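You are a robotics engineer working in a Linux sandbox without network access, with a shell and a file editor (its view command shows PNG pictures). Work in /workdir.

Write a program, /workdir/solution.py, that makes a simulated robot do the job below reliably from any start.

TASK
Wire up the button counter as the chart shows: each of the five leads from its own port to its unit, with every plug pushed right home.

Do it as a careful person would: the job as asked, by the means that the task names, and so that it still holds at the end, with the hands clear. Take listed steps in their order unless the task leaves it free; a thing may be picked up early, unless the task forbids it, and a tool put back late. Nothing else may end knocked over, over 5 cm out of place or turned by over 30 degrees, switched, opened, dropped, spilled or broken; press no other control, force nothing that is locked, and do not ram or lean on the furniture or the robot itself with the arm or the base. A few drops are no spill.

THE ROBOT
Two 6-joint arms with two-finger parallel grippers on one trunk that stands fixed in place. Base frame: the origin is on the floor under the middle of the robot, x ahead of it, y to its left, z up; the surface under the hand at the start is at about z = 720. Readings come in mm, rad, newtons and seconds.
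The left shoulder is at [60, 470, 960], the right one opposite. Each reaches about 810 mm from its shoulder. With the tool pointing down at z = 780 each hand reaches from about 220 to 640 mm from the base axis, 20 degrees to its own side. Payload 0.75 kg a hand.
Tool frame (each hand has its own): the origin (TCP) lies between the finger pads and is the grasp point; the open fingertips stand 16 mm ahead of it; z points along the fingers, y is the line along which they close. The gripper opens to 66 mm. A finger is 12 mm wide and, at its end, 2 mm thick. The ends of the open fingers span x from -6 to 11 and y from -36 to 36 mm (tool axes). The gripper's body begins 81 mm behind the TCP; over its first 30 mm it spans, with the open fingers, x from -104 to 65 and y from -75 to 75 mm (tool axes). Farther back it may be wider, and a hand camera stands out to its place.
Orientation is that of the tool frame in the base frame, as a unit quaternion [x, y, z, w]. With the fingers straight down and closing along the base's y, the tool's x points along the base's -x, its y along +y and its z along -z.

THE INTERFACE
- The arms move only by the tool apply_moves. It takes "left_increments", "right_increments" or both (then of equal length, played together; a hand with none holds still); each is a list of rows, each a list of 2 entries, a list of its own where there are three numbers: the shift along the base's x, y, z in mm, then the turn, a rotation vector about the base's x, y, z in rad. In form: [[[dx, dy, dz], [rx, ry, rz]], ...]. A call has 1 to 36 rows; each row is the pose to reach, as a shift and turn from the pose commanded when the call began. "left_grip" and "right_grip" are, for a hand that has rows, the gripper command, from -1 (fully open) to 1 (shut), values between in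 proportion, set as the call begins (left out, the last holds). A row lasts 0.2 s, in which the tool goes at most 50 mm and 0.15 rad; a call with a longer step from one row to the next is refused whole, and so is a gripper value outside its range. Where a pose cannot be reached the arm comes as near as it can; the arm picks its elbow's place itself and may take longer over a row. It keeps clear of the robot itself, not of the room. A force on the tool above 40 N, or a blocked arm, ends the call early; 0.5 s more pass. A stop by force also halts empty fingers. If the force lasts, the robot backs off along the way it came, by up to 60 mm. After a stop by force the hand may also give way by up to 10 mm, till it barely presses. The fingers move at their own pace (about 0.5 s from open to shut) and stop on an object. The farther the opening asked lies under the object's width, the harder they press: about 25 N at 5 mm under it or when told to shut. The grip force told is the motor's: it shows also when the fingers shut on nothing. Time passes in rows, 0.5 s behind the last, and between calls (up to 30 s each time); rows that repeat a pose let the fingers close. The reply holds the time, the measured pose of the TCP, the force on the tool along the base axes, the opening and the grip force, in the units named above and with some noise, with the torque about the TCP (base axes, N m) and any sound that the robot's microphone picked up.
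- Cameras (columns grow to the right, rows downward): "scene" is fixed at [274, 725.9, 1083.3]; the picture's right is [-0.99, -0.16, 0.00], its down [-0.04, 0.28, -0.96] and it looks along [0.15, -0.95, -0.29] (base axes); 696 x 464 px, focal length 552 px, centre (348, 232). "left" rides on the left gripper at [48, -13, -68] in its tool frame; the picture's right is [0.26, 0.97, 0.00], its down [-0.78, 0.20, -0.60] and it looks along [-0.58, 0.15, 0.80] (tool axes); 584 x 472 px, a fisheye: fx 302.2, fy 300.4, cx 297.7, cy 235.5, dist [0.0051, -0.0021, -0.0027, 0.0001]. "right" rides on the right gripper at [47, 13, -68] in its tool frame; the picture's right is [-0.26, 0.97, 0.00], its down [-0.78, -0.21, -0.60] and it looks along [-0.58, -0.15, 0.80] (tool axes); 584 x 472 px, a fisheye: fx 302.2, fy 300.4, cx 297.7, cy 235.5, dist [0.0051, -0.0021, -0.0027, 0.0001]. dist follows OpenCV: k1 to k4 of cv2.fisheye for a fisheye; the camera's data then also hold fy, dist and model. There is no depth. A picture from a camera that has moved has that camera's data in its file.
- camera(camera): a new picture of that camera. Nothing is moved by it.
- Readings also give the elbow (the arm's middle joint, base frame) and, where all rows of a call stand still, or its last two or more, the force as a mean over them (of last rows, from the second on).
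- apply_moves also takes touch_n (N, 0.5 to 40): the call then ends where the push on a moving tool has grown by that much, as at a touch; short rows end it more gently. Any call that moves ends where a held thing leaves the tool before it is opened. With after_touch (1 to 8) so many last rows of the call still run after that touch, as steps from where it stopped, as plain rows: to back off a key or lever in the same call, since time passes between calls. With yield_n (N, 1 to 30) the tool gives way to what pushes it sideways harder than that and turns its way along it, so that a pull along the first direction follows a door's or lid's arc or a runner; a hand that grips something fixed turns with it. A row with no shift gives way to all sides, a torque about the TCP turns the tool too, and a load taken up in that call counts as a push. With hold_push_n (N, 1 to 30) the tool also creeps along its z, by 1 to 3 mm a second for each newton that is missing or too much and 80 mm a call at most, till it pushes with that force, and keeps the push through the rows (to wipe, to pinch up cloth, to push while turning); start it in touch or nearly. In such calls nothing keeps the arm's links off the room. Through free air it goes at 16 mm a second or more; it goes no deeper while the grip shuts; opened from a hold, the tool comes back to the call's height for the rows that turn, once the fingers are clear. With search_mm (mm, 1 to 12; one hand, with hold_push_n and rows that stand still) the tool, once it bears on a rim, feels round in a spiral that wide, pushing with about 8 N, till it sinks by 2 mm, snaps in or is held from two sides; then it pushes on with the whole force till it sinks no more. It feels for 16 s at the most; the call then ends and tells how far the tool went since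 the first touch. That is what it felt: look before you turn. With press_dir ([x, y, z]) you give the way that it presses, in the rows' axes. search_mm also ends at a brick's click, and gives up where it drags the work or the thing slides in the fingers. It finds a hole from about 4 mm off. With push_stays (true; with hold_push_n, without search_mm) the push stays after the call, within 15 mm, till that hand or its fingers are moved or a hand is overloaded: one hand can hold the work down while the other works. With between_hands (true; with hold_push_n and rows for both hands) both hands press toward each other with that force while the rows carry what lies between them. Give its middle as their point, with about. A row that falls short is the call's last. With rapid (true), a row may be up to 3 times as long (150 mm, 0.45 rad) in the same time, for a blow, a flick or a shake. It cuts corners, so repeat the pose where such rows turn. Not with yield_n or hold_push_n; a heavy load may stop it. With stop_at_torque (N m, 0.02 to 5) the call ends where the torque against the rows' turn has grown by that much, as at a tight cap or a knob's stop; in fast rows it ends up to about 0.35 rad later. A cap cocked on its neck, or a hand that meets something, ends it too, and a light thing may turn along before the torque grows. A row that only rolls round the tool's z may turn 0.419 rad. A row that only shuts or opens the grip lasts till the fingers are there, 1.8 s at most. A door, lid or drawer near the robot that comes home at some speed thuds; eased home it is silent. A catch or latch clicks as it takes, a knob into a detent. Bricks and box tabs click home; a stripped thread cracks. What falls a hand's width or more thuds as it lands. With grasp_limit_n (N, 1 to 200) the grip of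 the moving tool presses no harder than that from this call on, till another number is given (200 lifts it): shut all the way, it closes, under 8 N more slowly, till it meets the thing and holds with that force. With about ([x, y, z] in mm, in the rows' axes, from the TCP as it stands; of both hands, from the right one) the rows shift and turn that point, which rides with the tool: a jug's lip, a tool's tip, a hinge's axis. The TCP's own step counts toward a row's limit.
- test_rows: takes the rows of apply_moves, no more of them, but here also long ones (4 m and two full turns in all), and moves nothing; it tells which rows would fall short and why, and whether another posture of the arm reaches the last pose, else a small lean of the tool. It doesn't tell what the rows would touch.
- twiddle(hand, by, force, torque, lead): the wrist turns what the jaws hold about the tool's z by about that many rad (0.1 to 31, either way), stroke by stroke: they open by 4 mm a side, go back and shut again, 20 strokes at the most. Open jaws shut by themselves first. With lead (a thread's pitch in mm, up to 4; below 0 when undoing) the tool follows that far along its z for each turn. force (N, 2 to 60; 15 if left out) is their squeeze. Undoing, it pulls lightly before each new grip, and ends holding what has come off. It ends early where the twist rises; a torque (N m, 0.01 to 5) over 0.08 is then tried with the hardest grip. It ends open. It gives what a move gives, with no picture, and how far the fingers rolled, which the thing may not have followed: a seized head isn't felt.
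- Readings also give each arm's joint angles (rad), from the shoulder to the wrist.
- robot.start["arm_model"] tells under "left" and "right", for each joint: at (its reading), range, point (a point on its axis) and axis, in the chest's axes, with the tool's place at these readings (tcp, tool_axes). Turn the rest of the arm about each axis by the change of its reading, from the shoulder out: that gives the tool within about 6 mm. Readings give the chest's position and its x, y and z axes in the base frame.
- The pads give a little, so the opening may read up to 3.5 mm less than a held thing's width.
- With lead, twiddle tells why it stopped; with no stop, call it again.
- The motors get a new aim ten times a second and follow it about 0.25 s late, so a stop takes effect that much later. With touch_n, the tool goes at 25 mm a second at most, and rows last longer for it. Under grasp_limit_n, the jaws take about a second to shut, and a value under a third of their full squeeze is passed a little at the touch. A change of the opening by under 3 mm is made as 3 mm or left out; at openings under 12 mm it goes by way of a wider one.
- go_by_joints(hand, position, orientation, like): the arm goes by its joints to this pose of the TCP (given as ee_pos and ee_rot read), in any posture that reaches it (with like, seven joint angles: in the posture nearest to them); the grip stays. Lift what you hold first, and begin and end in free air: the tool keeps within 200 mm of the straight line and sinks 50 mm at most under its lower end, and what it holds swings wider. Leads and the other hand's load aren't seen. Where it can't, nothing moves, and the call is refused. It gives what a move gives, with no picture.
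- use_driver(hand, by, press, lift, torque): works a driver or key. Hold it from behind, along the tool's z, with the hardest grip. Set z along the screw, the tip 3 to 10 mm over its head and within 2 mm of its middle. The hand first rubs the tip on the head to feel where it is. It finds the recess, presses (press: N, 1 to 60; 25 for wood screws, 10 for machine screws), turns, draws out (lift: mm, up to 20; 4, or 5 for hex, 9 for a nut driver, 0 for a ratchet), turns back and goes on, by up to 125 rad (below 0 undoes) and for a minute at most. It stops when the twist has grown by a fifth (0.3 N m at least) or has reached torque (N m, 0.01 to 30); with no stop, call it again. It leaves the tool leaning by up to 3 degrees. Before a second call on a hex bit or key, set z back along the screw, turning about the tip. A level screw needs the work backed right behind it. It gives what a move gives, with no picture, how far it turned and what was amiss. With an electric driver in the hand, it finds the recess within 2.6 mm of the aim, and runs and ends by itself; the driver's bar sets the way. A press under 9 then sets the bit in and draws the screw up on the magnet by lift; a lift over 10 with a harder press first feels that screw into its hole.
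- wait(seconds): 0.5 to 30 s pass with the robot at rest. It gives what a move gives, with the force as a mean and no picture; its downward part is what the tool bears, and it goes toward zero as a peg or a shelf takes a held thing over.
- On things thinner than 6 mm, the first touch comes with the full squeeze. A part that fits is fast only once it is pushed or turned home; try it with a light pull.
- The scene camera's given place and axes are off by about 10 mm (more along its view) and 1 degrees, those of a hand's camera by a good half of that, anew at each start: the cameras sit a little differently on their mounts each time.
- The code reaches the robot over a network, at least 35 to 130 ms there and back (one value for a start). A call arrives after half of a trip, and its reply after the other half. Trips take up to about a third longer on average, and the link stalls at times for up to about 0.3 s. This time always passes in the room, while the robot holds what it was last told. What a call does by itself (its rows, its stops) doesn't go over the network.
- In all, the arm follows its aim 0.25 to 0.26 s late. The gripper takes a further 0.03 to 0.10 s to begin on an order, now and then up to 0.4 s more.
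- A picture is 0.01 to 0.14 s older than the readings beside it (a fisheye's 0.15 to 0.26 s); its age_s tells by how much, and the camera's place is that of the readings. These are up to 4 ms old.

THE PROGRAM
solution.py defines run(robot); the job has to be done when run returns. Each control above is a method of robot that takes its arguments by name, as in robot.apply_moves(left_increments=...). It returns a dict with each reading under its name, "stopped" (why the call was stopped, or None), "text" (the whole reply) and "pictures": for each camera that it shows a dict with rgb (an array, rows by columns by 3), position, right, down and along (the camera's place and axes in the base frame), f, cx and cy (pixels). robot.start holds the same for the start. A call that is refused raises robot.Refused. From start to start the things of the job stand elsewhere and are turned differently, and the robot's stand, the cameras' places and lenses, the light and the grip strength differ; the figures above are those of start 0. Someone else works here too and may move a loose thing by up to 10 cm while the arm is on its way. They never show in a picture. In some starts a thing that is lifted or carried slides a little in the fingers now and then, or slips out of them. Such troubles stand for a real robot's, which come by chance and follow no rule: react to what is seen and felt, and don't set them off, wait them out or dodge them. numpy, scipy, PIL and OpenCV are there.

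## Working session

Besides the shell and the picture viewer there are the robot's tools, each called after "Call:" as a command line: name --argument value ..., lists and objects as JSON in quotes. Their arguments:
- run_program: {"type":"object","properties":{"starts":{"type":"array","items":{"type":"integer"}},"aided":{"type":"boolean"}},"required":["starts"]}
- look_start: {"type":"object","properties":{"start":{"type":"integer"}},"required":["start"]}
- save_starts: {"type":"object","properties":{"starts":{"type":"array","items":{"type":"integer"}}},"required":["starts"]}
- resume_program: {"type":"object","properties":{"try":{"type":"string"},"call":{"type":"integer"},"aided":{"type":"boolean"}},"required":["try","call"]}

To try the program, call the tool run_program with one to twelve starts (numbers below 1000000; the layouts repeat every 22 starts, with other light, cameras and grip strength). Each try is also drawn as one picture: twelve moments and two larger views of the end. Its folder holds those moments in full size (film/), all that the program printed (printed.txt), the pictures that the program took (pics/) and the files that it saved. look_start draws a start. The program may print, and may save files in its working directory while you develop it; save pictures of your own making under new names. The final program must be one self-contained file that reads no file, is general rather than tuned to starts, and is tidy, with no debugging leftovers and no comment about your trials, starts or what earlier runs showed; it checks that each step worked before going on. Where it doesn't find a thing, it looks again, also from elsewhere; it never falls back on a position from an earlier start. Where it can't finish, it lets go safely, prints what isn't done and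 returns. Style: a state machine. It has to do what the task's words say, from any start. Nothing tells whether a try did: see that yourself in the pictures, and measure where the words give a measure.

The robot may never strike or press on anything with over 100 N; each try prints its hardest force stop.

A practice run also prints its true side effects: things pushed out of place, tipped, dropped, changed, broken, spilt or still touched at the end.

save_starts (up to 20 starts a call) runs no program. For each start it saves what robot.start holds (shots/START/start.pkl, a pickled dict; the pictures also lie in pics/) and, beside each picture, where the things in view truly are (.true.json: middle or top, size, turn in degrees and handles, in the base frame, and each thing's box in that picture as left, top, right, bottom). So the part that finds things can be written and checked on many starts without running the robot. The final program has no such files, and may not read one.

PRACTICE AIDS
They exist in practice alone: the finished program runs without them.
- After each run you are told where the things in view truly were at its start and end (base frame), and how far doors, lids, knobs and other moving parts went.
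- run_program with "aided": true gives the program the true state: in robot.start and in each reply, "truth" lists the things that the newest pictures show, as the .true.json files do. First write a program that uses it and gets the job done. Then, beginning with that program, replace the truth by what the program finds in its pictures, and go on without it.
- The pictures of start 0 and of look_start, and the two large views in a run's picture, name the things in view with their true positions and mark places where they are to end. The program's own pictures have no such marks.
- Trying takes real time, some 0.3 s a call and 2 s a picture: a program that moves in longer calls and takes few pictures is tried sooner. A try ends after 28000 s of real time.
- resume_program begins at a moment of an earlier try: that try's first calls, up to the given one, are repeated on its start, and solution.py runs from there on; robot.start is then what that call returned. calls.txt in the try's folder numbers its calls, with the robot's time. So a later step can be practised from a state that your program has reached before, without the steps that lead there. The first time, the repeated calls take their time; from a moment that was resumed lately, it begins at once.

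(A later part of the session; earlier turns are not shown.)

```bash
cd /workdir && ls && wc -l src/*.py && cat build.sh && cat src/a_geometry.py
```

```text
__pycache__
ba.py
boxes.py
brief.py
build.sh
core.py
cores
cut_log.py
dat.py
dataset.py
dev.py
devrun.py
devsol.py
exp.py
ffit.py
ffit2.py
font.py
fr.py
fr2.py
geo.py
kfit.py
kin.py
lagfit.py
lay.py
mont.py
ortho.py
ortho2.py
ortho3.py
ov.py
pfit.py
pics
pv.py
reach.py
reg.py
rs.py
runs
sfm.py
shots
solution.py
src
start0
state.py
stiff.py
tfind.py
thold.py
tlag.py
tmap.py
tmp
tplan.py
tr.py
  119 src/a_geometry.py
  154 src/b_board.py
  321 src/c_arm.py
  322 src/d_plugs.py
  251 src/e_plan.py
  406 src/f_job.py
 1573 total
#!/bin/bash
cd /workdir; cat src/*.py > core.py
from itertools import groupby, product
from typing import NamedTuple

import cv2
import numpy as np
from scipy.spatial.transform import Rotation

# ---------------------------------------------------------------- geometry
# Lengths are in mm. A pose is a 4 x 4 matrix.

UP = np.array([0.0, 0.0, 1.0])


def pose_of(rotation=np.eye(3), position=(0, 0, 0)):
    pose = np.eye(4)
    pose[:3, :3], pose[:3, 3] = rotation, position
    return pose


def shift(x=0.0, y=0.0, z=0.0):
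    return pose_of(position=(x, y, z))


def turn(yaw=0.0, pitch=0.0, roll=0.0):
    """A turn about z, then y, then x, in degrees."""
    return pose_of(Rotation.from_euler("ZYX", [yaw, pitch, roll], degrees=True).as_matrix())


def inv(pose):
    return pose_of(pose[:3, :3].T, -pose[:3, :3].T @ pose[:3, 3])


def apply(pose, points):
    return np.asarray(points, float) @ pose[:3, :3].T + pose[:3, 3]


def twist(step):
    """The pose that a shift and a rotation vector (six numbers) stand for."""
    return pose_of(cv2.Rodrigues(np.array(step[3:6], float))[0], step[:3])


def untwist(pose):
    return np.r_[pose[:3, 3], Rotation.from_matrix(pose[:3, :3]).as_rotvec()]


def unit(vectors):
    return vectors / (np.linalg.norm(vectors, axis=-1, keepdims=True) + 1e-12)


def heading(pose):
    """The direction of a pose's x axis on the table, in degrees."""
    return np.degrees(np.arctan2(pose[1, 0], pose[0, 0]))


def solve(residuals, start, spread, soft=1.0, rounds=6):
    """Robust Gauss-Newton fit of parameters that are expected within `spread` of zero.

    `residuals` gives one row for each measurement, in units of its noise.
    Returns the parameters, their covariance and the size of each row's misfit.
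    """
    x, spread = np.array(start, float), np.asarray(spread, float)
    for _ in range(rounds):
        r = residuals(x)
        r = r.reshape(len(r), -1)
        weight = np.repeat(1 / (1 + (r ** 2).sum(1) / soft ** 2), r.shape[1])
        jac = np.array([(residuals(x + 1e-3 * step).ravel() - r.ravel()) * 1e3 for step in np.diag(spread)])
        normal = (jac * weight) @ jac.T + np.eye(len(x))
        x -= spread * np.linalg.solve(normal, (jac * weight) @ r.ravel() + x / spread)
    r = residuals(x)
    return x, np.linalg.inv(normal) * np.outer(spread, spread), np.linalg.norm(r.reshape(len(r), -1), axis=1)


class Picture:
    """A hand camera's picture with its fisheye lens. Points are given in the camera's own frame."""

    def __init__(self, data):
        self.rgb = data["rgb"].astype(np.float32)
        self.grey, self.tints = self.rgb.mean(2), {}
        self.focal = np.array([data["f"], data["fy"]])
        self.centre = np.array([data["cx"], data["cy"]])
        self.dist = np.r_[np.asarray(data["dist"])[::-1], 1.0]
        axes = Rotation.from_matrix(np.array([data["right"], data["down"], data["along"]]).T)
        self.read_pose = pose_of(axes.as_matrix(), data["position"])

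    def project(self, points):
        radius = np.hypot(points[..., 0], points[..., 1]) + 1e-9
        angle = np.arctan2(radius, points[..., 2])
        bent = np.where(angle < 1.3, np.polyval(self.dist, angle ** 2), 2.0) * angle
        return points[..., :2] * (bent / radius)[..., None] * self.focal + self.centre

    def rays(self, pixels):
        flat = (np.asarray(pixels, float) - self.centre) / self.focal
        bent = np.linalg.norm(flat, axis=-1, keepdims=True) + 1e-9
        angle = bent
        for _ in range(4):
            angle = bent / np.polyval(self.dist, angle ** 2)
        return np.concatenate([flat * np.sin(angle) / bent, np.cos(angle)], -1)

    def shows(self, pixels, margin=4):
        """Which pixels lie inside both the frame and the lens's circle."""
        size = np.array(self.grey.shape[::-1])
        inside = np.all((pixels >= margin) & (pixels < size - margin), -1)
        return inside & (np.linalg.norm(pixels - self.centre, axis=-1) < 1.04 * self.focal[0] - margin)

    def sample(self, pixels, image=None):
        pixels = np.ascontiguousarray(pixels, np.float32)
        return cv2.remap(self.grey if image is None else image, pixels, None, cv2.INTER_LINEAR,
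                         borderMode=cv2.BORDER_REPLICATE)


def summit(values):
    """The place of an array's highest value, to a fraction of a cell, and that value."""
    index = np.unravel_index(np.argmax(values), values.shape)
    place = np.array(index, float)
    for axis, i in enumerate(index):
        if 0 < i < values.shape[axis] - 1:
            a, b, c = (values[index[:axis] + (i + k,) + index[axis + 1:]] for k in (-1, 0, 1))
            place[axis] += 0.5 * (a - c) / min(a - 2 * b + c, -1e-9)
    return place, float(values[index])
```

```bash
cd /workdir && cat src/b_board.py
```

```text
# ---------------------------------------------------------------- the board
# Board frame: the origin is the mouth of the POWER port, x runs into the units' common
# front plane, y to the left and z up.

PORT_HEIGHT = 45.5

# Strokes of the capitals printed on the units: advance and polylines, in percent of their height.
GLYPHS = {
    "A": (105, [[14, 6, 52, 94, 91, 6], [30, 33, 75, 33]]),
    "B": (105, [[20, 8, 20, 92, 65, 92, 80, 84, 82, 66, 62, 52, 20, 52], [62, 52, 84, 42, 88, 26, 80, 13, 62, 8, 20, 8]]),
    "C": (105, [[88, 72, 76, 88, 55, 93, 32, 87, 19, 68, 16, 50, 19, 32, 32, 13, 55, 7, 77, 13, 89, 30]]),
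    "D": (105, [[20, 8, 20, 92, 52, 92, 76, 83, 88, 62, 88, 38, 76, 17, 52, 8, 20, 8]]),
    "E": (97, [[81, 92, 20, 92, 20, 8, 83, 8], [20, 51, 76, 51]]),
    "F": (89, [[75, 92, 20, 92, 20, 8], [20, 48, 73, 48]]),
    "G": (113, [[90, 74, 78, 88, 56, 93, 32, 87, 19, 68, 16, 50, 19, 32, 33, 13, 58, 7, 80, 12, 94, 22, 94, 44, 64, 44]]),
    "I": (42, [[21, 8, 21, 92]]),
    "L": (89, [[20, 92, 20, 8, 76, 8]]),
    "N": (105, [[19, 8, 19, 92, 27, 92, 78, 8, 86, 8, 86, 92]]),
    "O": (113, [[56, 93, 32, 87, 19, 68, 16, 50, 19, 32, 32, 13, 56, 7, 81, 13, 94, 32, 97, 50, 94, 68, 81, 87, 56, 93]]),
    "P": (97, [[20, 8, 20, 92, 60, 92, 77, 85, 82, 68, 77, 51, 60, 43, 20, 43]]),
    "R": (105, [[20, 8, 20, 92, 65, 92, 82, 85, 87, 70, 82, 54, 65, 46, 20, 46], [62, 46, 88, 8]]),
    "S": (97, [[78, 77, 68, 90, 48, 94, 27, 89, 18, 74, 26, 60, 48, 52, 72, 43, 81, 28, 72, 12, 48, 7, 25, 11, 15, 25]]),
    "T": (89, [[10, 92, 79, 92], [44, 92, 44, 8]]),
    "U": (105, [[19, 92, 19, 36, 26, 15, 52, 7, 79, 15, 86, 36, 86, 92]]),
    "W": (137, [[12, 92, 37, 8, 69, 92, 100, 8, 125, 92]]),
    "Y": (97, [[14, 92, 48, 44, 83, 92], [48, 44, 48, 8]]),
    " ": (40, []),
}
KERNING = {"AT": -11, "TA": -11, "TO": -3, "RY": -5}

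# The print: text, middle (y, z), height of the letters, and +1 for light ink or -1 for dark.
WORDS = [
    ("IN", 344.9, 17.6, 8.5, 1), ("FEEDER", 344.8, -22.7, 9.63, 1),
    ("OUT", 195.1, 17.65, 8.49, 1), ("GATE", 195.1, -22.7, 9.39, 1),
    ("GATE", 80.0, 17.7, 8.52, -1), ("FEEDER", 40.0, 17.65, 5.6, -1), ("POWER", 0.0, 17.65, 5.95, -1),
    ("PRINT", -39.9, 17.7, 7.54, -1), ("START", -80.0, 17.65, 6.98, -1), ("BUTTON COUNTER", 0.1, -22.75, 9.39, -1),
    ("OUT", -168.1, 17.65, 8.49, -1), ("START", -168.2, -22.75, 9.38, -1),
    ("USB", -268.1, 17.65, 8.49, 1), ("LABELS", -268.1, -22.7, 9.36, 1),
    ("OUT", -374.9, 17.65, 8.47, 1), ("BATTERY", -374.9, -22.7, 8.44, 1),
]

# What the hand has to keep clear of: the range in x and y and the top of the board, the units,
# the things that stand on them, the chart, and the sieve and spools beside the board.
OBSTACLES = np.array([
    [-9, 200, -420, 415, -33], [0, 200, -408, 400, 32], [25, 200, -310, -140, 65], [25, 200, 150, 400, 90],
    [8, 200, 285, 403, 90], [135, 300, -200, 200, 300], [-300, 0, 430, 600, -10], [-300, 100, 580, 900, 100],
])


class Panel:
    """The print on the units' fronts, by which a camera finds where it is."""

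    CELL, LEFT, TOP = 0.125, 440.0, 50.0

    def __init__(self):
        self.ink = np.zeros((800, 7200), np.float32)
        self.words, self.letters = [], []
        for text, y, z, height, sign in WORDS:
            scale = height / 100
            advances = [GLYPHS[c][0] + KERNING.get(text[i:i + 2], 0) for i, c in enumerate(text)]
            left = y + sum(advances) * scale / 2
            self.words.append((y, z, left - y + 0.5, height / 2 + 2))
            for letter, advance in zip(text, advances):
                width, strokes = GLYPHS[letter]
                for stroke in strokes:
                    self._draw(np.c_[left - np.array(stroke[::2]) * scale, z + (np.array(stroke[1::2]) - 50) * scale],
                               0.19 * height, sign)
                if strokes:
                    self.letters.append((left - width * scale / 2, z, max(width, 90) * scale / 2, height / 2 + 1.2))
                left -= advance * scale

    def _draw(self, line, thickness, sign):
        cells = np.round(([self.LEFT, self.TOP] - line) / self.CELL * 16).astype(np.int32)
        cv2.polylines(self.ink, [cells], False, sign, int(round(thickness / self.CELL)), shift=4)

    def _template(self, ys, zs, blur):
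        """The print at these places, blurred by so many mm along y and z."""
        columns, rows = (self.LEFT - ys) / self.CELL, (self.TOP - zs) / self.CELL
        c0, r0 = int(columns[0]) - 40, int(rows[0]) - 40
        patch = self.ink[r0:int(rows[-1]) + 42, c0:int(columns[-1]) + 42]
        patch = cv2.GaussianBlur(patch, (0, 0), blur[0] / self.CELL, sigmaY=blur[1] / self.CELL)
        return cv2.remap(patch, *np.meshgrid(np.float32(columns - c0), np.float32(rows - r0)), cv2.INTER_LINEAR)

    def _likeness(self, picture, view, mark, reach, cell):
        """How well a mark matches the picture at each shift within reach; None where it can't be seen."""
        y, z, half_width, half_height = mark
        probe = picture.project(apply(view, [[0, y, z], [0, y + 1, z], [0, y, z + 1]]))
        across, upward = probe[1] - probe[0], probe[2] - probe[0]
        area = abs(across[0] * upward[1] - across[1] * upward[0]) + 1e-9
        grain = np.array([np.linalg.norm(upward), np.linalg.norm(across)]) / area
        if not picture.shows(probe[0], 8) or grain.max() > 1.7:
            return None
        n = int(np.ceil(reach / cell))
        ny, nz = int(half_width / cell) + n, int(half_height / cell) + n
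        ys, zs = y - cell * np.arange(-ny, ny + 1), z - cell * np.arange(-nz, nz + 1)
        plane = np.stack(np.broadcast_arrays(0.0, ys[None, :], zs[:, None]), -1)
        seen = picture.sample(picture.project(apply(view, plane)))
        template = self._template(ys[n:-n], zs[n:-n], np.maximum(0.8 * grain, 0.5 * cell))
        return cv2.matchTemplate(seen, template, cv2.TM_CCOEFF_NORMED)

    def _match(self, picture, camera, marks, reach, cell, least):
        """The marks that are found within reach of where they are expected: board points and pixels."""
        view, points, places = inv(camera), [], []
        for mark in marks:
            likeness = self._likeness(picture, view, mark, reach, cell)
            if likeness is None:
                continue
            place, score = summit(likeness)
            n = len(likeness) // 2
            if score > least and np.abs(place - n).max() < n:
                points.append([0, mark[0], mark[1]])
                places.append([0, mark[0] - (place[1] - n) * cell, mark[1] - (place[0] - n) * cell])
        points, places = np.reshape(points, (-1, 3)), np.reshape(places, (-1, 3))
        return points, picture.project(apply(view, places))

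    def vote(self, picture, camera, reach):
        """Slides the camera along the fronts to where most words agree. Returns their support and its pose."""
        view = inv(camera)
        maps = [self._likeness(picture, view, word, reach, 1.0) for word in self.words]
        maps = [cv2.dilate(np.maximum(m - 0.4, 0), np.ones((5, 7))) * word[2] ** 0.5
                for m, word in zip(maps, self.words) if m is not None]
        if not maps:
            return 0.0, camera
        total = cv2.GaussianBlur(sum(maps), (0, 0), 1.5)
        place, support = summit(total)
        down, right = place - len(total) // 2
        return support, shift(0, right, down) @ camera

    def register(self, picture, camera, spread, stages):
        """Refines a camera's pose in the board frame. Returns it with the letters that bear it out.

        `spread` is how far off the pose may be (mm, rad); each stage names marks and how far to seek them.
        """
        step, points, pixels = np.zeros(6), np.zeros((0, 3)), np.zeros((0, 2))
        for marks, reach in stages:
            points, pixels = self._match(picture, camera @ twist(step), marks, reach, 0.25 + reach / 20, 0.72)
            if not len(points):
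                continue
            for noise in (0.25 * reach + 1, 0.3):
                step, _, misfit = solve(
                    lambda x: (picture.project(apply(inv(camera @ twist(x)), points)) - pixels) / noise,
                    step, np.repeat(spread, 3), soft=2.0, rounds=4)
            points, pixels = points[misfit < 4], pixels[misfit < 4]
        return camera @ twist(step), points, pixels

    def search(self, picture, camera):
        """Finds a camera's pose from a guess that may be many cm and some degrees off."""
        guesses = [shift(x, *camera[1:3, 3]) @ turn(yaw) @ pose_of(camera[:3, :3])
                   for x in np.minimum(camera[0, 3] + np.arange(-80, 81, 16), -60) for yaw in (-12, -6, 0, 6, 12)]
        votes = sorted((self.vote(picture, guess, 45) for guess in guesses), key=lambda v: -v[0])
        stages = [(self.words, 8), (self.words, 8), (self.letters, 3), (self.letters, 1.5)]
        return max((self.register(picture, v[1], (25, 0.1), stages) for v in votes[:4]), key=lambda f: len(f[1]))
```

```bash
cd /workdir && cat src/c_arm.py
```

```text
# ---------------------------------------------------------------- the arms

def hand_pose(x, y, z, yaw=0.0, lean=0.0):
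    """The tool's pose with the fingers pointing down, and `lean` degrees forward along the heading `yaw`."""
    return shift(x, y, z) @ turn(yaw, 180 - lean)


def loft(*sections):
    """Points that fill a solid of rectangular sections, each given as z and its ranges in x and y."""
    shares = np.linspace(0, 1, 4)
    layers = np.vstack([np.linspace(a, b, 4) for a, b in zip(sections, sections[1:])])
    return np.array([[x0 + u * (x1 - x0), y0 + v * (y1 - y0), z]
                     for z, x0, x1, y0, y1 in layers for u in shares for v in shares])


FINGER = loft((17.7, -1.3, 9, 0, 2.8), (-16, -13, 15.3, 0, 17), (-40, -27, 32, 0, 33), (-72, -27, 32, 0, 33))
PALM = np.vstack([loft((-72, -22, 22, -78, 78), (-100, -22, 22, -78, 78)),
                  loft((-50, 30, 65, -35, 35), (-100, 30, 65, -35, 35)),
                  loft((-97, -115, 0, -28, 28), (-138, -115, 0, -28, 28))])


def fingers(opening):
    """Points of both fingers in the tool frame."""
    return [(FINGER + [0, opening / 2, 0]) * [1, side, 1] for side in (1, -1)]


def collides(tool, opening, obstacles=OBSTACLES):
    """Whether the hand at this pose comes too near an obstacle."""
    shape = np.vstack(fingers(opening) + [PALM])
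    margin = (1.5 + 0.04 * (18 - shape[:, 2]))[:, None]
    x, y, z = apply(tool, shape).T[..., None]
    x0, x1, y0, y1, top = obstacles.T
    return bool(((x > x0 - margin) & (x < x1) & (y > y0 - margin) & (y < y1 + margin) & (z < top + margin)).any())


class Linkage:
    """The six joints of one arm, in the base frame."""

    JOINTS = [0, 1, 3, 4, 5, 6]
    SCALE = np.array([1, 1, 1, 200, 200, 200.0])

    def __init__(self, start, side):
        model = {name: np.array(value, float) for name, value in start["arm_model"][side].items()}
        chest = pose_of(Rotation.from_matrix(np.transpose(start["chest axes"])).as_matrix(), start["chest position"])
        self.at, self.range = model["at"][self.JOINTS], model["range"][self.JOINTS]
        self.points = apply(chest, model["point"][self.JOINTS])
        self.axes = unit(model["axis"][self.JOINTS] @ chest[:3, :3].T)
        self.tool = chest @ pose_of(Rotation.from_matrix(model["tool_axes"].T).as_matrix(), model["tcp"])
        self.wrist = apply(inv(self.tool), self.points[4])
        self.screws = np.zeros((6, 4, 4))
        self.screws[:, :3, :3] = np.cross(np.eye(3), self.axes[:, None])
        self.screws[:, :3, 3] = np.cross(self.points, self.axes)

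    def forward(self, angles):
        """The tool's pose, with the joints' axes and a point on each; also for many postures at once."""
        change = (angles - self.at)[..., None, None]
        links = np.eye(4) + np.sin(change) * self.screws + (1 - np.cos(change)) * (self.screws @ self.screws)
        for i in range(1, 6):
            links[..., i, :, :] = links[..., i - 1, :, :] @ links[..., i, :, :]
        axes = (links[..., :3, :3] @ self.axes[..., None])[..., 0]
        points = (links[..., :3, :3] @ self.points[..., None])[..., 0] + links[..., :3, 3]
        return links[..., 5, :, :] @ self.tool, axes, points

    def loads(self, angles):
        """The lever, in m, with which the hand's weight bears on each joint."""
        tool, axes, points = self.forward(angles)
        hand = tool[..., None, :3, 3] - 110 * tool[..., None, :3, 2]
        return (np.cross(hand - points, -UP) * axes).sum(-1) / 1000

    def bearing(self, tool):
        """The direction from the shoulder to the wrist, and the tool's heading against it, in rad."""
        x, y, _ = apply(tool, self.wrist) - self.points[1]
        side = complex(tool[0, 1], tool[1, 1])
        return np.arctan2(y, x), np.angle(side / complex(-y, x))

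    def inverse(self, tool, angles=None):
        """The posture that comes nearest to a pose, and by how many mm it misses."""
        if angles is None:
            angles = np.array([0, 0.5, 1.1, 0, 1.3, 0])
            swing, roll = np.subtract(self.bearing(tool), self.bearing(self.tool))
            angles[[0, 5]] = self.at[[0, 5]] + [swing, roll] * np.sign(self.axes[[0, 5], 2])
        for _ in range(25):
            pose, axes, points = self.forward(angles)
            miss = self.SCALE * np.r_[tool[:3, 3] - pose[:3, 3], cv2.Rodrigues(tool[:3, :3] @ pose[:3, :3].T)[0][:, 0]]
            if miss @ miss < 1e-3:
                break
            jac = np.c_[np.cross(axes, pose[:3, 3] - points), axes] * self.SCALE
            step = np.linalg.solve(jac @ jac.T + 50 * np.eye(6), jac @ miss)
            angles = np.clip(angles + step * min(1, 0.4 / np.abs(step).max()), *self.range.T)
        return angles, np.linalg.norm(miss)


class Arm:
    """One arm with its hand and camera. Poses are true ones, in the board frame."""

    PLAY = np.array([5.5, 11.5, 8.0, 3.0, 2.5, 6.0]) / 1000
    SAG = np.array([0.0, 42.0, 34.0, 80.0, 80.0, 0.0]) / 1000
    STIFFNESS = np.array([75.0, 200, 200, 60, 80, 40])
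    # A command that lies farther than this from the tool counts as a blocked arm.
    LONGEST_WINDUP = 79.0
    # The front (x) and top (z) of the robot's stand in the base frame, and what has to stay out of it.
    STAND, SHAPE = (180.0, 868.0), np.vstack(fingers(26) + [PALM])
    # How large its errors may be: the joints' offsets and sag, and the camera's seat on the hand.
    ERRORS = np.r_[np.full(6, 0.035), 0.001, 0.03, 0.03, 0.05, 0.05, 0.05, 5, 5, 8, np.full(3, 0.01)]

    def __init__(self, rig, side):
        start = rig.robot.start
        self.rig, self.side, self.sign = rig, side, 1 if side == "left" else -1
        self.linkage = Linkage(start, side)
        self.errors, self.lag, self.slack = np.zeros(len(self.ERRORS)), np.zeros(6), np.zeros(6)
        self.lens = Picture(start["pictures"][side])
        self.mount = inv(self.linkage.tool) @ self.lens.read_pose
        self.sightings = []
        self._read(start)

    def _read(self, reply):
        self.reply = reply
        self.width, self.squeeze = reply[self.side + "_grip_width"], reply[self.side + "_grasp_force"]
        self.force = np.array(reply[self.side + "_force"], float)
        tool = pose_of(Rotation.from_quat(reply[self.side + "_ee_rot"]).as_matrix(), reply[self.side + "_ee_pos"])
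        self.angles = self.linkage.inverse(tool, np.array(reply[self.side + "_joint angles"])[Linkage.JOINTS])[0]

    def _bend(self, angles, errors):
        return errors[:6] + errors[6:12] * self.linkage.loads(angles)

    def camera_in_base(self, angles, errors):
        return self.linkage.forward(angles + self._bend(angles, errors))[0] @ self.mount @ twist(errors[12:])

    @property
    def seat(self):
        """The camera's pose in the tool frame."""
        return self.mount @ twist(self.errors[12:])

    @property
    def pose(self):
        return inv(self.rig.board) @ self.linkage.forward(self.angles + self._bend(self.angles, self.errors))[0]

    def posture(self, pose):
        """The joints' readings at a pose, and by how many mm they miss it."""
        angles, miss = self.linkage.inverse(self.rig.board @ pose)
        return angles - self._bend(angles, self.errors), miss

    def strain(self, pose):
        """0 for a pose within easy reach, 1 at the limit of what is safely reached, more beyond."""
        wrist = apply(self.rig.board @ pose, self.linkage.wrist) - self.linkage.points[1]
        stretch = (np.linalg.norm(wrist) - 540) / 48
        if stretch > 1.3:
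            return stretch
        angles, miss = self.posture(pose)
        if (apply(self._command(angles, 0), self.SHAPE)[:, ::2] < self.STAND).all(1).any():
            return np.inf
        spare = np.minimum(angles - self.linkage.range[:, 0], self.linkage.range[:, 1] - angles)
        return max(0, miss, stretch, (0.4 - spare[[0, 1, 3, 4, 5]].min()) / 0.3, (0.55 - angles[4]) / 0.3,
                   (abs(angles[3]) - 1.3) / 0.6)

    def _command(self, angles, lag):
        """The pose to command so that the joints rest at these readings."""
        return self.linkage.forward(angles + lag - self.SAG * self.linkage.loads(angles))[0]

    def _run(self, path, lags, opening=None, **options):
        """One call: a row for each posture, aimed beyond it by its lag. False if it was stopped."""
        before, first = self.angles, self._command(self.angles, self.lag)
        rows = [[(pose[:3, 3] - first[:3, 3]).tolist(), untwist(pose @ inv(first))[3:].tolist()]
                for pose in self._command(np.array(path), np.array(lags))]
        if opening is not None:
            options[self.side + "_grip"] = 1 - opening / 33
        self._read(self.rig.robot.apply_moves(**{self.side + "_increments": rows}, **options))
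        if "measured" in (self.reply["stopped"] or ""):
            self.lag = self.SAG * self.linkage.loads(self.angles)
        elif self.reply["stopped"]:
            self.lag = np.clip(self.lag + self.angles - before, -self.PLAY, self.PLAY) / 2
        else:
            self.lag = path[-1] + lags[-1] - self.angles
        return not self.reply["stopped"]

    def _line(self, start, end, pace, ease):
        """Postures between two others that keep the tool on a straight line, `pace` mm apart."""
        poses = self.linkage.forward(np.array([start, end]))[0]
        length = max(np.linalg.norm(poses[1, :3, 3] - poses[0, :3, 3]), 2.8 * pace * np.linalg.norm(end - start), 0.1)
        tail = [length - rest for rest in (0.45 * pace, 0.1 * pace, 0) if rest == 0 or ease and length > 2 * rest]
        shares = np.r_[np.linspace(0, tail[0], int(tail[0] / pace) + 2)[1:], tail[1:]][:, None] / length
        path, places = start + shares * (end - start), poses[0, :3, 3] + shares * (poses[1, :3, 3] - poses[0, :3, 3])
        for _ in range(3):
            tools, axes, points = self.linkage.forward(path)
            jac = np.cross(axes[:, :3], tools[:, None, :3, 3] - points[:, :3]).swapaxes(1, 2)
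            path[:, :3] += np.linalg.solve(jac, (places - tools[:, :3, 3])[..., None])[..., 0]
        return list(path)

    def _drag(self, lag, change):
        """How far the joints trail their aim after a change of their angles, through friction."""
        way = np.sign(change) * (np.abs(change) > 0.05 * self.PLAY)
        return np.where(way != 0, way * np.maximum(way * lag, 0.85 * self.PLAY), lag)

    def move(self, *poses, pace=32.0, **options):
        """Goes through the poses, aiming beyond them by the joints' friction. False if it was stopped."""
        self.lag = np.clip(self.lag, -1.3 * self.PLAY, 1.3 * self.PLAY)
        line = [self.angles]
        for pose in poses:
            line += self._line(line[-1], self.posture(pose)[0], pace, pose is poses[-1])
        states = [np.array([self.angles, self.lag])]
        for angles in line[1:]:
            lag = self._drag(states[-1][1], angles - states[-1][0])
            step = untwist(inv(self._command(*states[-1])) @ self._command(angles, lag))
            parts = int(max(np.linalg.norm(step[:3]) / 46, np.linalg.norm(step[3:]) / 0.138)) + 1
            states += list(np.linspace(states[-1], [angles, lag], parts + 1)[1:])
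        states = np.array(states[1:] + states[-1:])
        done = all(self._run(*states[i:i + 36].swapaxes(0, 1), **options) for i in range(0, len(states), 36))
        self.slack = np.clip(self.lag, -self.PLAY, self.PLAY)
        return done

    def travel(self, pose, height=70.0, **options):
        """Goes up, over and down to a pose. False if it didn't get there."""
        ends = [self.pose, pose]
        if np.linalg.norm(untwist(inv(pose) @ self.pose) * [1, 1, 1, 100, 100, 100]) < 50:
            ends = []
        way = [shift(z=height - end[2, 3]) @ end for end in ends if end[2, 3] < height - 5]
        if self.move(*way, pose, pace=42, **options) and not self.reached(pose):
            self.move(pose)
        return self.reached(pose)

    def reached(self, pose):
        return np.linalg.norm(self.pose[:3, 3] - pose[:3, 3]) < 12

    def press(self, poses, point, force):
        """Goes through the poses, a row each, while it pushes with a force along the board's x at a point.

        The joints are soft, so each is wound up by what its share of that force bends it.
        """
        states = [np.array([self.angles, self.lag])]
        for pose in poses:
            angles = self.posture(pose)[0]
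            _, axes, points = self.linkage.forward(angles)
            levers = np.cross(axes, apply(self.rig.board, point) - points) @ self.rig.board[:3, 0] / 1000
            give = levers / self.STIFFNESS
            softness = np.linalg.norm((self._command(angles, give) - self._command(angles, 0))[:3, 3])
            self.slack = self._drag(self.slack, angles - states[-1][0]) if force else np.zeros(6)
            state = np.array([angles, self.slack + give * min(force, self.LONGEST_WINDUP / softness)])
            parts = 1 + int(np.abs((state - states[-1]).sum(0)).max() / (0.04 if len(states) == 1 else 0.1))
            states += list(np.linspace(states[-1], state, parts + 1)[1:])
        return self._run(*np.array(states[1:] + states[-1:]).swapaxes(0, 1))

    def grip(self, opening):
        """Moves the fingers alone."""
        return self._run([self.angles] * 3, [self.lag] * 3, opening)

    def look(self):
        """A picture, which also knows the posture it was taken in and where the fingers leave it free."""
        picture = Picture(self.rig.robot.camera(camera=self.side)["pictures"][self.side])
        picture.angles = self.linkage.inverse(picture.read_pose @ inv(self.mount), self.angles)[0]
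        picture.arm, picture.free = self, np.ones_like(picture.grey)
        for finger in fingers(self.width):
            pixels = picture.project(apply(inv(self.seat), finger[finger[:, 2] > -41]))
            cv2.fillConvexPoly(picture.free, cv2.convexHull(pixels.astype(np.int32)), 0)
        picture.free[330:] = 0
        picture.free = cv2.erode(picture.free, np.ones((11, 11)))
        return picture

    def camera(self, picture):
        return inv(self.rig.board) @ self.camera_in_base(picture.angles, self.errors)


class Rig:
    """Both arms and the board, with the errors of their readings learnt from sightings of the print."""

    USUAL_BOARD = shift(520, -70, 720 + PORT_HEIGHT)
    BOARD_SPREAD = [100, 100, 5, 0.2]

    def __init__(self, robot):
        self.robot, self.panel = robot, Panel()
        self.board_offset = np.zeros(4)
        self.arms = [Arm(self, "right"), Arm(self, "left")]

    def _board(self, offset):
        return self.USUAL_BOARD @ twist([*offset[:3], 0, 0, offset[3]])

    @property
    def board(self):
        return self._board(self.board_offset)

    def calibrate(self):
        """Fits the board's place and the arms' errors to all sightings."""
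        batches = []
        for arm, part in zip(self.arms, np.split(np.arange(4, 4 + 2 * len(Arm.ERRORS)), 2)):
            if arm.sightings:
                angles, points, pixels = zip(*arm.sightings)
                index = np.repeat(np.arange(len(points)), [len(p) for p in points])
                batches.append((arm, part, np.array(angles), index, np.vstack(points), np.vstack(pixels)))

        def residuals(x):
            rows = []
            for arm, part, angles, index, points, pixels in batches:
                cameras = arm.camera_in_base(angles, x[part])[index]
                rays = np.einsum("nij,ni->nj", cameras[:, :3, :3], apply(self._board(x), points) - cameras[:, :3, 3])
                rows.append(arm.lens.project(rays) - pixels)
            return np.vstack(rows)

        x = np.concatenate([self.board_offset] + [arm.errors for arm in self.arms])
        spread = np.concatenate([self.BOARD_SPREAD] + [Arm.ERRORS for _ in self.arms])
        for soft in (30, 2):
            x, self.covariance, self.misfit = solve(residuals, x, spread, soft, rounds=2)
        self.board_offset = x[:4]
        self.arms[0].errors, self.arms[1].errors = np.split(x[4:], 2)

    def sight(self, picture):
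        """Finds the print in a picture and learns from it. Returns how many letters were found."""
        arm, panel = picture.arm, self.panel
        camera, known = arm.camera(picture), len(arm.sightings)
        if known == 0:
            found = max((panel.search(picture, shift(0, y) @ camera) for y in (0, -65, 65)), key=lambda f: len(f[1]))
        elif known < 5:
            stages = [(panel.words, 8), (panel.words, 6), (panel.letters, 3), (panel.letters, 1.5)]
            found = panel.register(picture, panel.vote(picture, camera, 35)[1], (15, 0.08), stages)
        else:
            found = panel.register(picture, camera, (2, 0.01), [(panel.letters, 3), (panel.letters, 1.5)])
        _, points, pixels = found
        if len(points) >= (12 if known < 5 else 3):
            arm.sightings.append((picture.angles, points, pixels))
            self.calibrate()
        return len(points)
```

```bash
cd /workdir && cat src/d_plugs.py
```

```text
# ---------------------------------------------------------------- the leads
# Plug frame: the origin is the middle of the body's front, where the pin starts; x runs along the pin.

BODY_LENGTH, BODY_HEIGHT, BODY_ROUNDING = 31.7, 12.0, 2.4
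BODY_MIDDLE = shift(-BODY_LENGTH / 2)
LYING = BODY_HEIGHT / 2 - PORT_HEIGHT

# The stretch of a lead that matters for taking its plug, in mm behind the plug's front.
TRAIL = np.arange(-30, 291)


class Port(NamedTuple):
    name: str
    y: float


class Lead(NamedTuple):
    colour: str
    hue: tuple
    width: float
    pin: float
    keyed: bool
    length: float
    ports: tuple


# The wiring as the chart gives it: each lead's two sockets, left one first, with their places along the fronts.
LEADS = [
    Lead("blue", (-0.44, -0.12, 0.56), 12.9, 14, False, 330, (Port("light gate", 195.1), Port("GATE", 80.0))),
    Lead("red", (0.70, -0.32, -0.38), 12.9, 30, False, 480, (Port("bowl feeder", 344.8), Port("FEEDER", 40.0))),
    Lead("black", (), 12.6, 10, False, 560, (Port("POWER", 0.0), Port("battery", -374.9))),
    Lead("green", (-0.29, 0.44, -0.16), 16.8, 9, True, 440, (Port("PRINT", -40.0), Port("label printer", -268.1))),
    Lead("yellow", (0.44, 0.22, -0.66), 12.9, 14, False, 300, (Port("START", -80.0), Port("start key", -168.1))),
]


def tint(picture, lead, shade=0.6):
    """How much each pixel looks like a lead's colour, from 0 to 1. Black is darker than `shade` of what's around."""
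    key = lead.hue or shade
    if key not in picture.tints:
        pixels = picture.rgb[::4, ::4].reshape(-1, 3)
        greyish = pixels[np.ptp(pixels, axis=1) < 0.3 * pixels.max(1)]
        bright = greyish[greyish.sum(1) > np.percentile(greyish.sum(1), 70)]
        light = picture.rgb / np.median(bright, axis=0)
        if lead.hue:
            grey = light.mean(2, keepdims=True)
            chroma, hue = (light - grey) / (grey + 0.05) / np.linalg.norm(lead.hue), unit(np.array(lead.hue))
            along = chroma @ hue
            likeness = (along - 1.6 * np.linalg.norm(chroma - along[..., None] * hue, axis=2) - 0.2) / 0.35
        else:
            around = cv2.blur(cv2.dilate(light.min(2), np.ones((41, 41))), (21, 21))
            likeness = np.minimum((shade - light.max(2) / np.clip(around, 0.4, 1.1)) / 0.2,
                                  (0.14 - np.ptp(light, axis=2)) / 0.05)
        picture.tints[key] = np.clip(likeness, 0, 1).astype(np.float32)
    return picture.tints[key]


def outline(lead, eye, held):
    """Points on a plug's outline as seen from `eye`, with the outward direction at each."""
    half = np.array([BODY_LENGTH, lead.width, BODY_HEIGHT]) / 2 - BODY_ROUNDING
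    middle = BODY_MIDDLE[:3, 3]
    seen_from, points, normals = eye - middle, [], []
    for along, i, j in ((0, 1, 2), (1, 2, 0), (2, 0, 1)):
        for side_i, side_j in ((-1, -1), (-1, 1), (1, -1), (1, 1)):
            if (side_i * seen_from[i] > half[i]) == (side_j * seen_from[j] > half[j]):
                continue
            corner = np.roll([0, side_i, side_j], along) * half
            shares = np.linspace(-0.9, 0.9, 12 if along == 0 else 6)
            if along == 0 and held and side_i * seen_from[1] > 0:
                shares = np.linspace(-1, -0.7, 4)
            if along == 1 and side_j < 0 and side_i < 0:
                shares = np.array([-1, -0.9, 0.9, 1])
            normal = unit(np.cross(np.eye(3)[along], corner - seen_from))
            normal *= np.sign(normal @ corner)
            points.append(middle + corner + np.outer(shares, np.eye(3)[along] * half) + BODY_ROUNDING * normal)
            normals.append(np.tile(normal, (len(shares), 1)))
    back = np.linspace(5, 9.5, 4)[:, None]
    for normal in unit(np.cross([[1, 0, 0], [-1, 0, 0]], eye)):
        points.append((BODY_LENGTH + back) * [-1, 0, 0] + normal * (4.15 - 0.145 * back))
        normals.append(np.tile(normal, (len(back), 1)))
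    return np.vstack(points), np.vstack(normals)


def find_edges(picture, lead, view, points, normals, reach):
    """Seeks the rim of a lead's colour across an outline. Returns pixels, outward directions and which were found."""
    seen = apply(view, points)
    pixels = picture.project(seen)
    along = np.cross(seen, normals @ view[:3, :3].T)
    along = unit(picture.project(seen + 0.2 * unit(along)) - pixels)
    outward = along[:, ::-1] * [-1, 1]
    outward *= np.sign(((picture.project(apply(view, points + 0.2 * normals)) - pixels) * outward).sum(1))[:, None]
    line = pixels[:, None] + np.arange(-reach - 3, reach + 3.1, 0.5)[:, None] * outward[:, None]
    colour = sum(picture.sample(line + k * along[:, None], picture.rgb) for k in (-1, 0, 1)) / 3
    likeness, grey = picture.sample(line, tint(picture, lead)), colour.mean(2)
    if lead.hue:
        falls = np.clip(2 * (likeness[:, :-12] - likeness[:, 12:]) - 0.4, 0, 1)
    else:
        falls = likeness[:, :-12] * np.clip((grey[:, 12:] - grey[:, :-12]) / (grey[:, :-12] + 10), 0, 1)
    peaks = [summit(row) for row in np.linalg.norm(colour[:, 8:-4] - colour[:, 4:-8], axis=2) * falls]
    offset = np.array([place[0] / 2 - reach for place, _ in peaks])
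    found = (np.array([height for _, height in peaks]) > 10) & (np.abs(offset) < reach) & picture.shows(pixels)
    return pixels + offset[:, None] * outward, outward, found


def fit_plug(picture, camera, lead, guess, spread, held=False):
    """Fits a plug's outline in a picture, starting from a guess that is off by about `spread` (mm, degrees).

    Returns its pose, in the frame of `camera` and `guess`, and the share of its outline that was seen there.
    The seventh parameter of the fit is by how many pixels the lens's blur moves all edges outward.
    """
    step, spread = np.zeros(7), np.r_[spread[:3], np.radians(spread[3:]), 0.2]

    def plug(x):
        return guess @ BODY_MIDDLE @ twist(x) @ inv(BODY_MIDDLE)

    scale = picture.focal[0] / np.linalg.norm((inv(camera) @ guess @ BODY_MIDDLE)[:3, 3])
    for reach in np.maximum(np.round(np.array([5, 3.5, 2, 1, 0.6]) * scale), 2):
        view = inv(camera) @ plug(step)
        points, normals = outline(lead, inv(view)[:3, 3], held)
        pixels, outward, found = find_edges(picture, lead, view, points, normals, reach)
        if found.sum() < 8:
            return guess, 0.0
        noise = max(0.8, 0.2 * reach)

        def residuals(x):
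            misses = picture.project(apply(inv(camera) @ plug(x), points)) - pixels
            return ((misses * outward).sum(1)[found] + x[6]) / noise

        step, _, misfit = solve(residuals, step, spread, soft=1.0, rounds=3)
    return plug(step), float((misfit * noise < 0.9).sum() / len(points))


def fit_held(picture, lead, hold):
    """Fits a plug that is in the fingers, flat or by its edges. Returns its pose in the tool and the share seen.

    The pose's roll is given as if it lay flat against the pads, since a round pin goes in either way.
    """
    arm, fits = picture.arm, []
    for roll in (0,) if arm.width < lead.width else (-35, 35):
        guess, give = hold @ turn(0, 0, roll), 12 if roll else 1
        pose, share = fit_plug(picture, arm.seat, lead, guess, [0.7, 1.2, 0.7, give, 3, 1], held=True)
        if np.linalg.norm((inv(hold @ BODY_MIDDLE) @ pose @ BODY_MIDDLE)[[0, 2], 3]) > 1.5:
            pose, share = fit_plug(picture, arm.seat, lead, pose, [2, 1, 2, give, 6, 1], held=True)
        fits.append((pose @ turn(0, 0, np.degrees(np.arctan2(pose[1, 2], pose[1, 1]))), share))
    return max(fits, key=lambda fit: fit[1])


def fit_seated(picture, lead, home):
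    """Fits a plug that is more or less far in the port where its pose would be `home`. None if none is seen there."""
    camera = picture.arm.camera(picture)
    guesses = [home @ shift(-x) @ turn(0, 0, roll)
               for x in range(0, lead.pin, 5) for roll in ((0,) if lead.keyed else (0, 45))]
    pose, share = max((fit_plug(picture, camera, lead, guess, [3, 1, 0.7, 9, 2, 2]) for guess in guesses),
                      key=lambda fit: fit[1])
    return pose if share > 0.4 else None


def draped(picture, lead, hold):
    """Whether another lead lies across a plug that is in the fingers."""
    pixels = picture.project(apply(inv(picture.arm.seat) @ hold, [[[-back, 0, 2] for back in range(42)]]))
    others = np.max([picture.sample(pixels, tint(picture, other, 0.44)) for other in LEADS if other is not lead], 0)
    return (others * picture.sample(pixels, picture.free) > 0.6).sum() > 2


def plug_pattern(lead, degrees):
    """Weights that answer to a plug seen from above: its colour on body and boot, none beside or before it."""
    y, x = np.meshgrid(*[np.arange(-32, 33.0)] * 2)
    angle = np.radians(degrees)
    along, across = x * np.cos(angle) + y * np.sin(angle), np.abs(y * np.cos(angle) - x * np.sin(angle))
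    half = lead.width / 2
    parts = [((np.abs(along) < 14) & (across < half - 1), 0.75), ((along < -17) & (along > -29) & (across < 2.5), 0.25),
             ((np.abs(along) < 28) & (across > half + 2.5) & (across < half + 6), -0.6),
             ((along > 19) & (along < 26) & (across < 4), -0.3)]
    return sum(part * (weight / part.sum()) for part, weight in parts).astype(np.float32)


class Plug:
    """A loose plug as it was last seen. It is not `fitted` if only its lead's colour tells of it."""

    def __init__(self, lead, pose, score=0.0):
        self.lead, self.pose, self.score, self.fitted = lead, pose, score, score > 0
        self.middle = (pose @ BODY_MIDDLE)[:3, 3]
        height = LYING if self.middle[2] < LYING + 3 else self.middle[2] - 0.5
        self.lying = shift(*self.middle[:2], height) @ turn(heading(pose)) @ inv(BODY_MIDDLE)
        self.flat = height == LYING and abs(pose[2, 0]) < 0.1
        self.inspected = False

    def near(self, point, within):
        return np.linalg.norm(self.middle[:2] - point[:2]) < within


class Table:
    """What the cameras have shown of the table: a map of each lead's colour in cells of 1 mm, and the loose plugs."""

    CORNER, SIZE = np.array([-340, -620]), (340, 1060)
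    EDGE, BOARD_EDGE = -300, -11

    def __init__(self):
        self.cells = np.dstack([*(np.indices(self.SIZE) + self.CORNER[:, None, None]), np.full(self.SIZE, LYING - 1)])
        x, y = self.cells[..., 0], self.cells[..., 1]
        self.top = (self.EDGE < x) & (x < self.BOARD_EDGE) & (-595 < y) & (y < 430)
        self.maps = {lead: np.zeros(self.SIZE, np.float32) for lead in LEADS}
        self.unshaded = {lead: np.zeros(self.SIZE, np.float32) for lead in LEADS}
        self.patterns = {lead: [plug_pattern(lead, degrees) for degrees in range(0, 360, 10)] for lead in LEADS}
        self.plugs = []

    def read(self, image, points):
        """A map's values at these points."""
        cells = np.float32(points[..., 1::-1] - self.CORNER[::-1])
        return cv2.remap(image, cells.reshape(len(cells), -1, 2), None, cv2.INTER_LINEAR).reshape(cells.shape[:-1])

    def others(self, lead):
        """A map of all leads but one, in which shadows don't pass for the black one."""
        return np.max([self.unshaded[other] for other in LEADS if other is not lead], axis=0)

    def plugs_of(self, lead):
        return [plug for plug in self.plugs if plug.lead is lead]

    def forget(self, lead):
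        """A lead has been moved: it has to be found again, and the others looked at before they are taken."""
        self.maps[lead][:] = self.unshaded[lead][:] = 0
        self.plugs = [plug for plug in self.plugs if plug.lead is not lead]
        for plug in self.plugs:
            plug.inspected = False

    def update(self, picture, camera, wanted):
        """Learns from a picture. `wanted` gives the ports that each lead has yet to be plugged into."""
        rays = self.cells - camera[:3, 3]
        pixels = picture.project(rays @ camera[:3, :3])
        visible = picture.shows(pixels) & (picture.sample(pixels, picture.free) > 0.5)
        visible &= (np.hypot(rays[..., 0], rays[..., 1]) < -1.5 * rays[..., 2]) & (self.cells[..., 0] < -5)
        for lead in LEADS:
            colour = picture.sample(pixels, tint(picture, lead)) * visible
            self.maps[lead][visible] = colour[visible]
            self.unshaded[lead][visible] = (picture.sample(pixels, tint(picture, lead, 0.44)) * self.top)[visible]
            seated = [port for port in lead.ports if port not in wanted[lead]]
            found = self._find(picture, camera, lead, colour, seated) if wanted[lead] else []
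            found = [plug for plug in sorted(found, key=lambda plug: -plug.score) if self._whole(plug, visible)]
            found = [plug for i, plug in enumerate(found) if not any(plug.near(p.middle, 16) for p in found[:i])]
            self._merge(lead, found, len(wanted[lead]))

    def _whole(self, plug, visible):
        """Whether both ends of a plug are in view, or its pin's end lies against the board."""
        ends = apply(plug.pose, [[10, 0, 0], [-BODY_LENGTH - 10, 0, 0]])
        return np.all((self.read(np.float32(visible), ends) > 0.5) | [ends[0, 0] > -7, False])

    def _merge(self, lead, found, count):
        """Keeps the best sightings of a lead's plugs, and forgets those whose colour has gone from their place."""
        for old in self.plugs_of(lead):
            if self.read(self.maps[lead], apply(old.pose, [[-x, 0, 0] for x in range(4, 30, 3)])).mean() > 0.3:
                if old.inspected or not any(old.near(plug.middle, 25) for plug in found):
                    found = [plug for plug in found if not old.near(plug.middle, 25)] + [old]
        found.sort(key=lambda plug: -plug.score)
        self.plugs = [plug for plug in self.plugs if plug.lead is not lead] + found[:count]

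    def _find(self, picture, camera, lead, colour, seated):
        """The plugs in one picture's map of a colour, but for those that are seated in a port."""
        thick = cv2.blur(colour, (9, 9)) - 0.6 * cv2.blur(colour, (41, 41))
        padded, eye = np.pad(colour, 46), camera[:3, 3]
        for _ in range(8):
            row, column = np.unravel_index(np.argmax(thick), thick.shape)
            if thick[row, column] < 0.4:
                break
            cv2.circle(thick, (int(column), int(row)), 18, 0, -1)
            patch = padded[row:row + 93, column:column + 93]
            place, likeness = summit(np.array([cv2.matchTemplate(patch, p, cv2.TM_CCORR) for p in self.patterns[lead]]))
            middle = np.r_[self.CORNER + [row, column] + place[1:] - 14, LYING]
            aloft = middle + (eye - middle) * LYING / (LYING - eye[2])
            if likeness < 0.5 or any(np.hypot(aloft[0] + 18, aloft[1] - port.y) < 20 for port in seated):
                continue
            guess = shift(*middle) @ turn(10 * place[0]) @ inv(BODY_MIDDLE)
            pose, share = fit_plug(picture, camera, lead, guess, [4, 4, 1.5, 6, 4, 9])
            if share > 0.5 and likeness + share > 1.2:
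                yield Plug(lead, pose, likeness + share)

    def trail(self, plug):
        """Follows a lead from its plug. Returns a point and the direction toward the plug for each mm in TRAIL."""
        ridge, bends = cv2.GaussianBlur(self.maps[plug.lead], (0, 0), 1.5), np.array([0, -1, 1, -2, 2, -4, 4]) * 0.07
        straight = apply(plug.lying, [[-back, 0, 0] for back in range(TRAIL[0], 41 if plug.fitted else 11, 5)])
        paths = np.c_[straight[:, :2], np.full(len(straight), np.radians(heading(plug.lying)))][None]
        scores, knots = np.zeros(1), np.arange(TRAIL[0], TRAIL[-1] + 5, 5)
        while paths.shape[1] < len(knots):
            angles = paths[:, -1, 2:] + bends
            steps = np.dstack([paths[:, -1, :1] - 5 * np.cos(angles), paths[:, -1, 1:2] - 5 * np.sin(angles), angles])
            gains = (scores[:, None] + self.read(ridge, steps) - 3 * bends ** 2).ravel()
            best = np.argsort(-gains)[:60]
            paths, scores = np.hstack([paths[best // len(bends)], steps.reshape(-1, 1, 3)[best]]), gains[best]
        x, y, angle = (np.interp(TRAIL, knots, values) for values in paths[0].T)
        angle = np.convolve(np.pad(angle, 7, "edge"), np.ones(15) / 15, "valid")
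        return np.c_[x, y], np.c_[np.cos(angle), np.sin(angle)]

    def align(self, lead, spot):
        """Shifts and turns a pose onto the stretch of a lead that runs nearest. Returns it, or None if there is none."""
        along, across = np.meshgrid(np.arange(-12, 13, 3), [0, -7, 7], indexing="ij")
        stretch, options = np.dstack([along, across, 0 * along]), []
        for y, yaw in product(range(-22, 23), range(-40, 41, 8)):
            pose = spot @ shift(0, y) @ turn(yaw)
            middle, *flanks = self.read(self.maps[lead], apply(pose, stretch)).mean(0)
            options.append((middle - max(flanks) - abs(y) / 100 - abs(yaw) / 400, pose))
        score, pose = max(options, key=lambda option: option[0])
        return pose if score > 0.3 else None

    def trace_end(self, lead, known=None):
        """Follows a lead's colour from a known point, across short breaks, and takes its end for a hidden plug."""
        colour, places, end = self.unshaded[lead], self.cells[..., :2], None
        _, labels, sizes, _ = cv2.connectedComponentsWithStats(np.uint8(colour - cv2.blur(colour, (25, 25)) > 0.3))
        cable = np.uint8((sizes[labels, cv2.CC_STAT_AREA] > 50) & (labels > 0))
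        left = cv2.dilate(cable, np.ones((13, 13)))
        known = places.reshape(-1, 2)[np.argmax(cable)] if known is None else known[:2]
        front = left & (np.linalg.norm(places - known, axis=2) < 70)
        while front.any():
            left, end = left - front, front
            front = left & cv2.dilate(end, np.ones((7, 7)))
            if not front.any():
                front = left & cv2.dilate(end, np.ones((71, 71)))
        if end is not None:
            tip = places[end > 0].mean(0)
            near = places[cable > 0][np.argsort(np.linalg.norm(places[cable > 0] - tip, axis=1))[:120]]
            x, y = near[:15].mean(0) - near.mean(0)
            self.plugs.append(Plug(lead, shift(*near[:15].mean(0), LYING) @ turn(np.degrees(np.arctan2(y, x)))))
```

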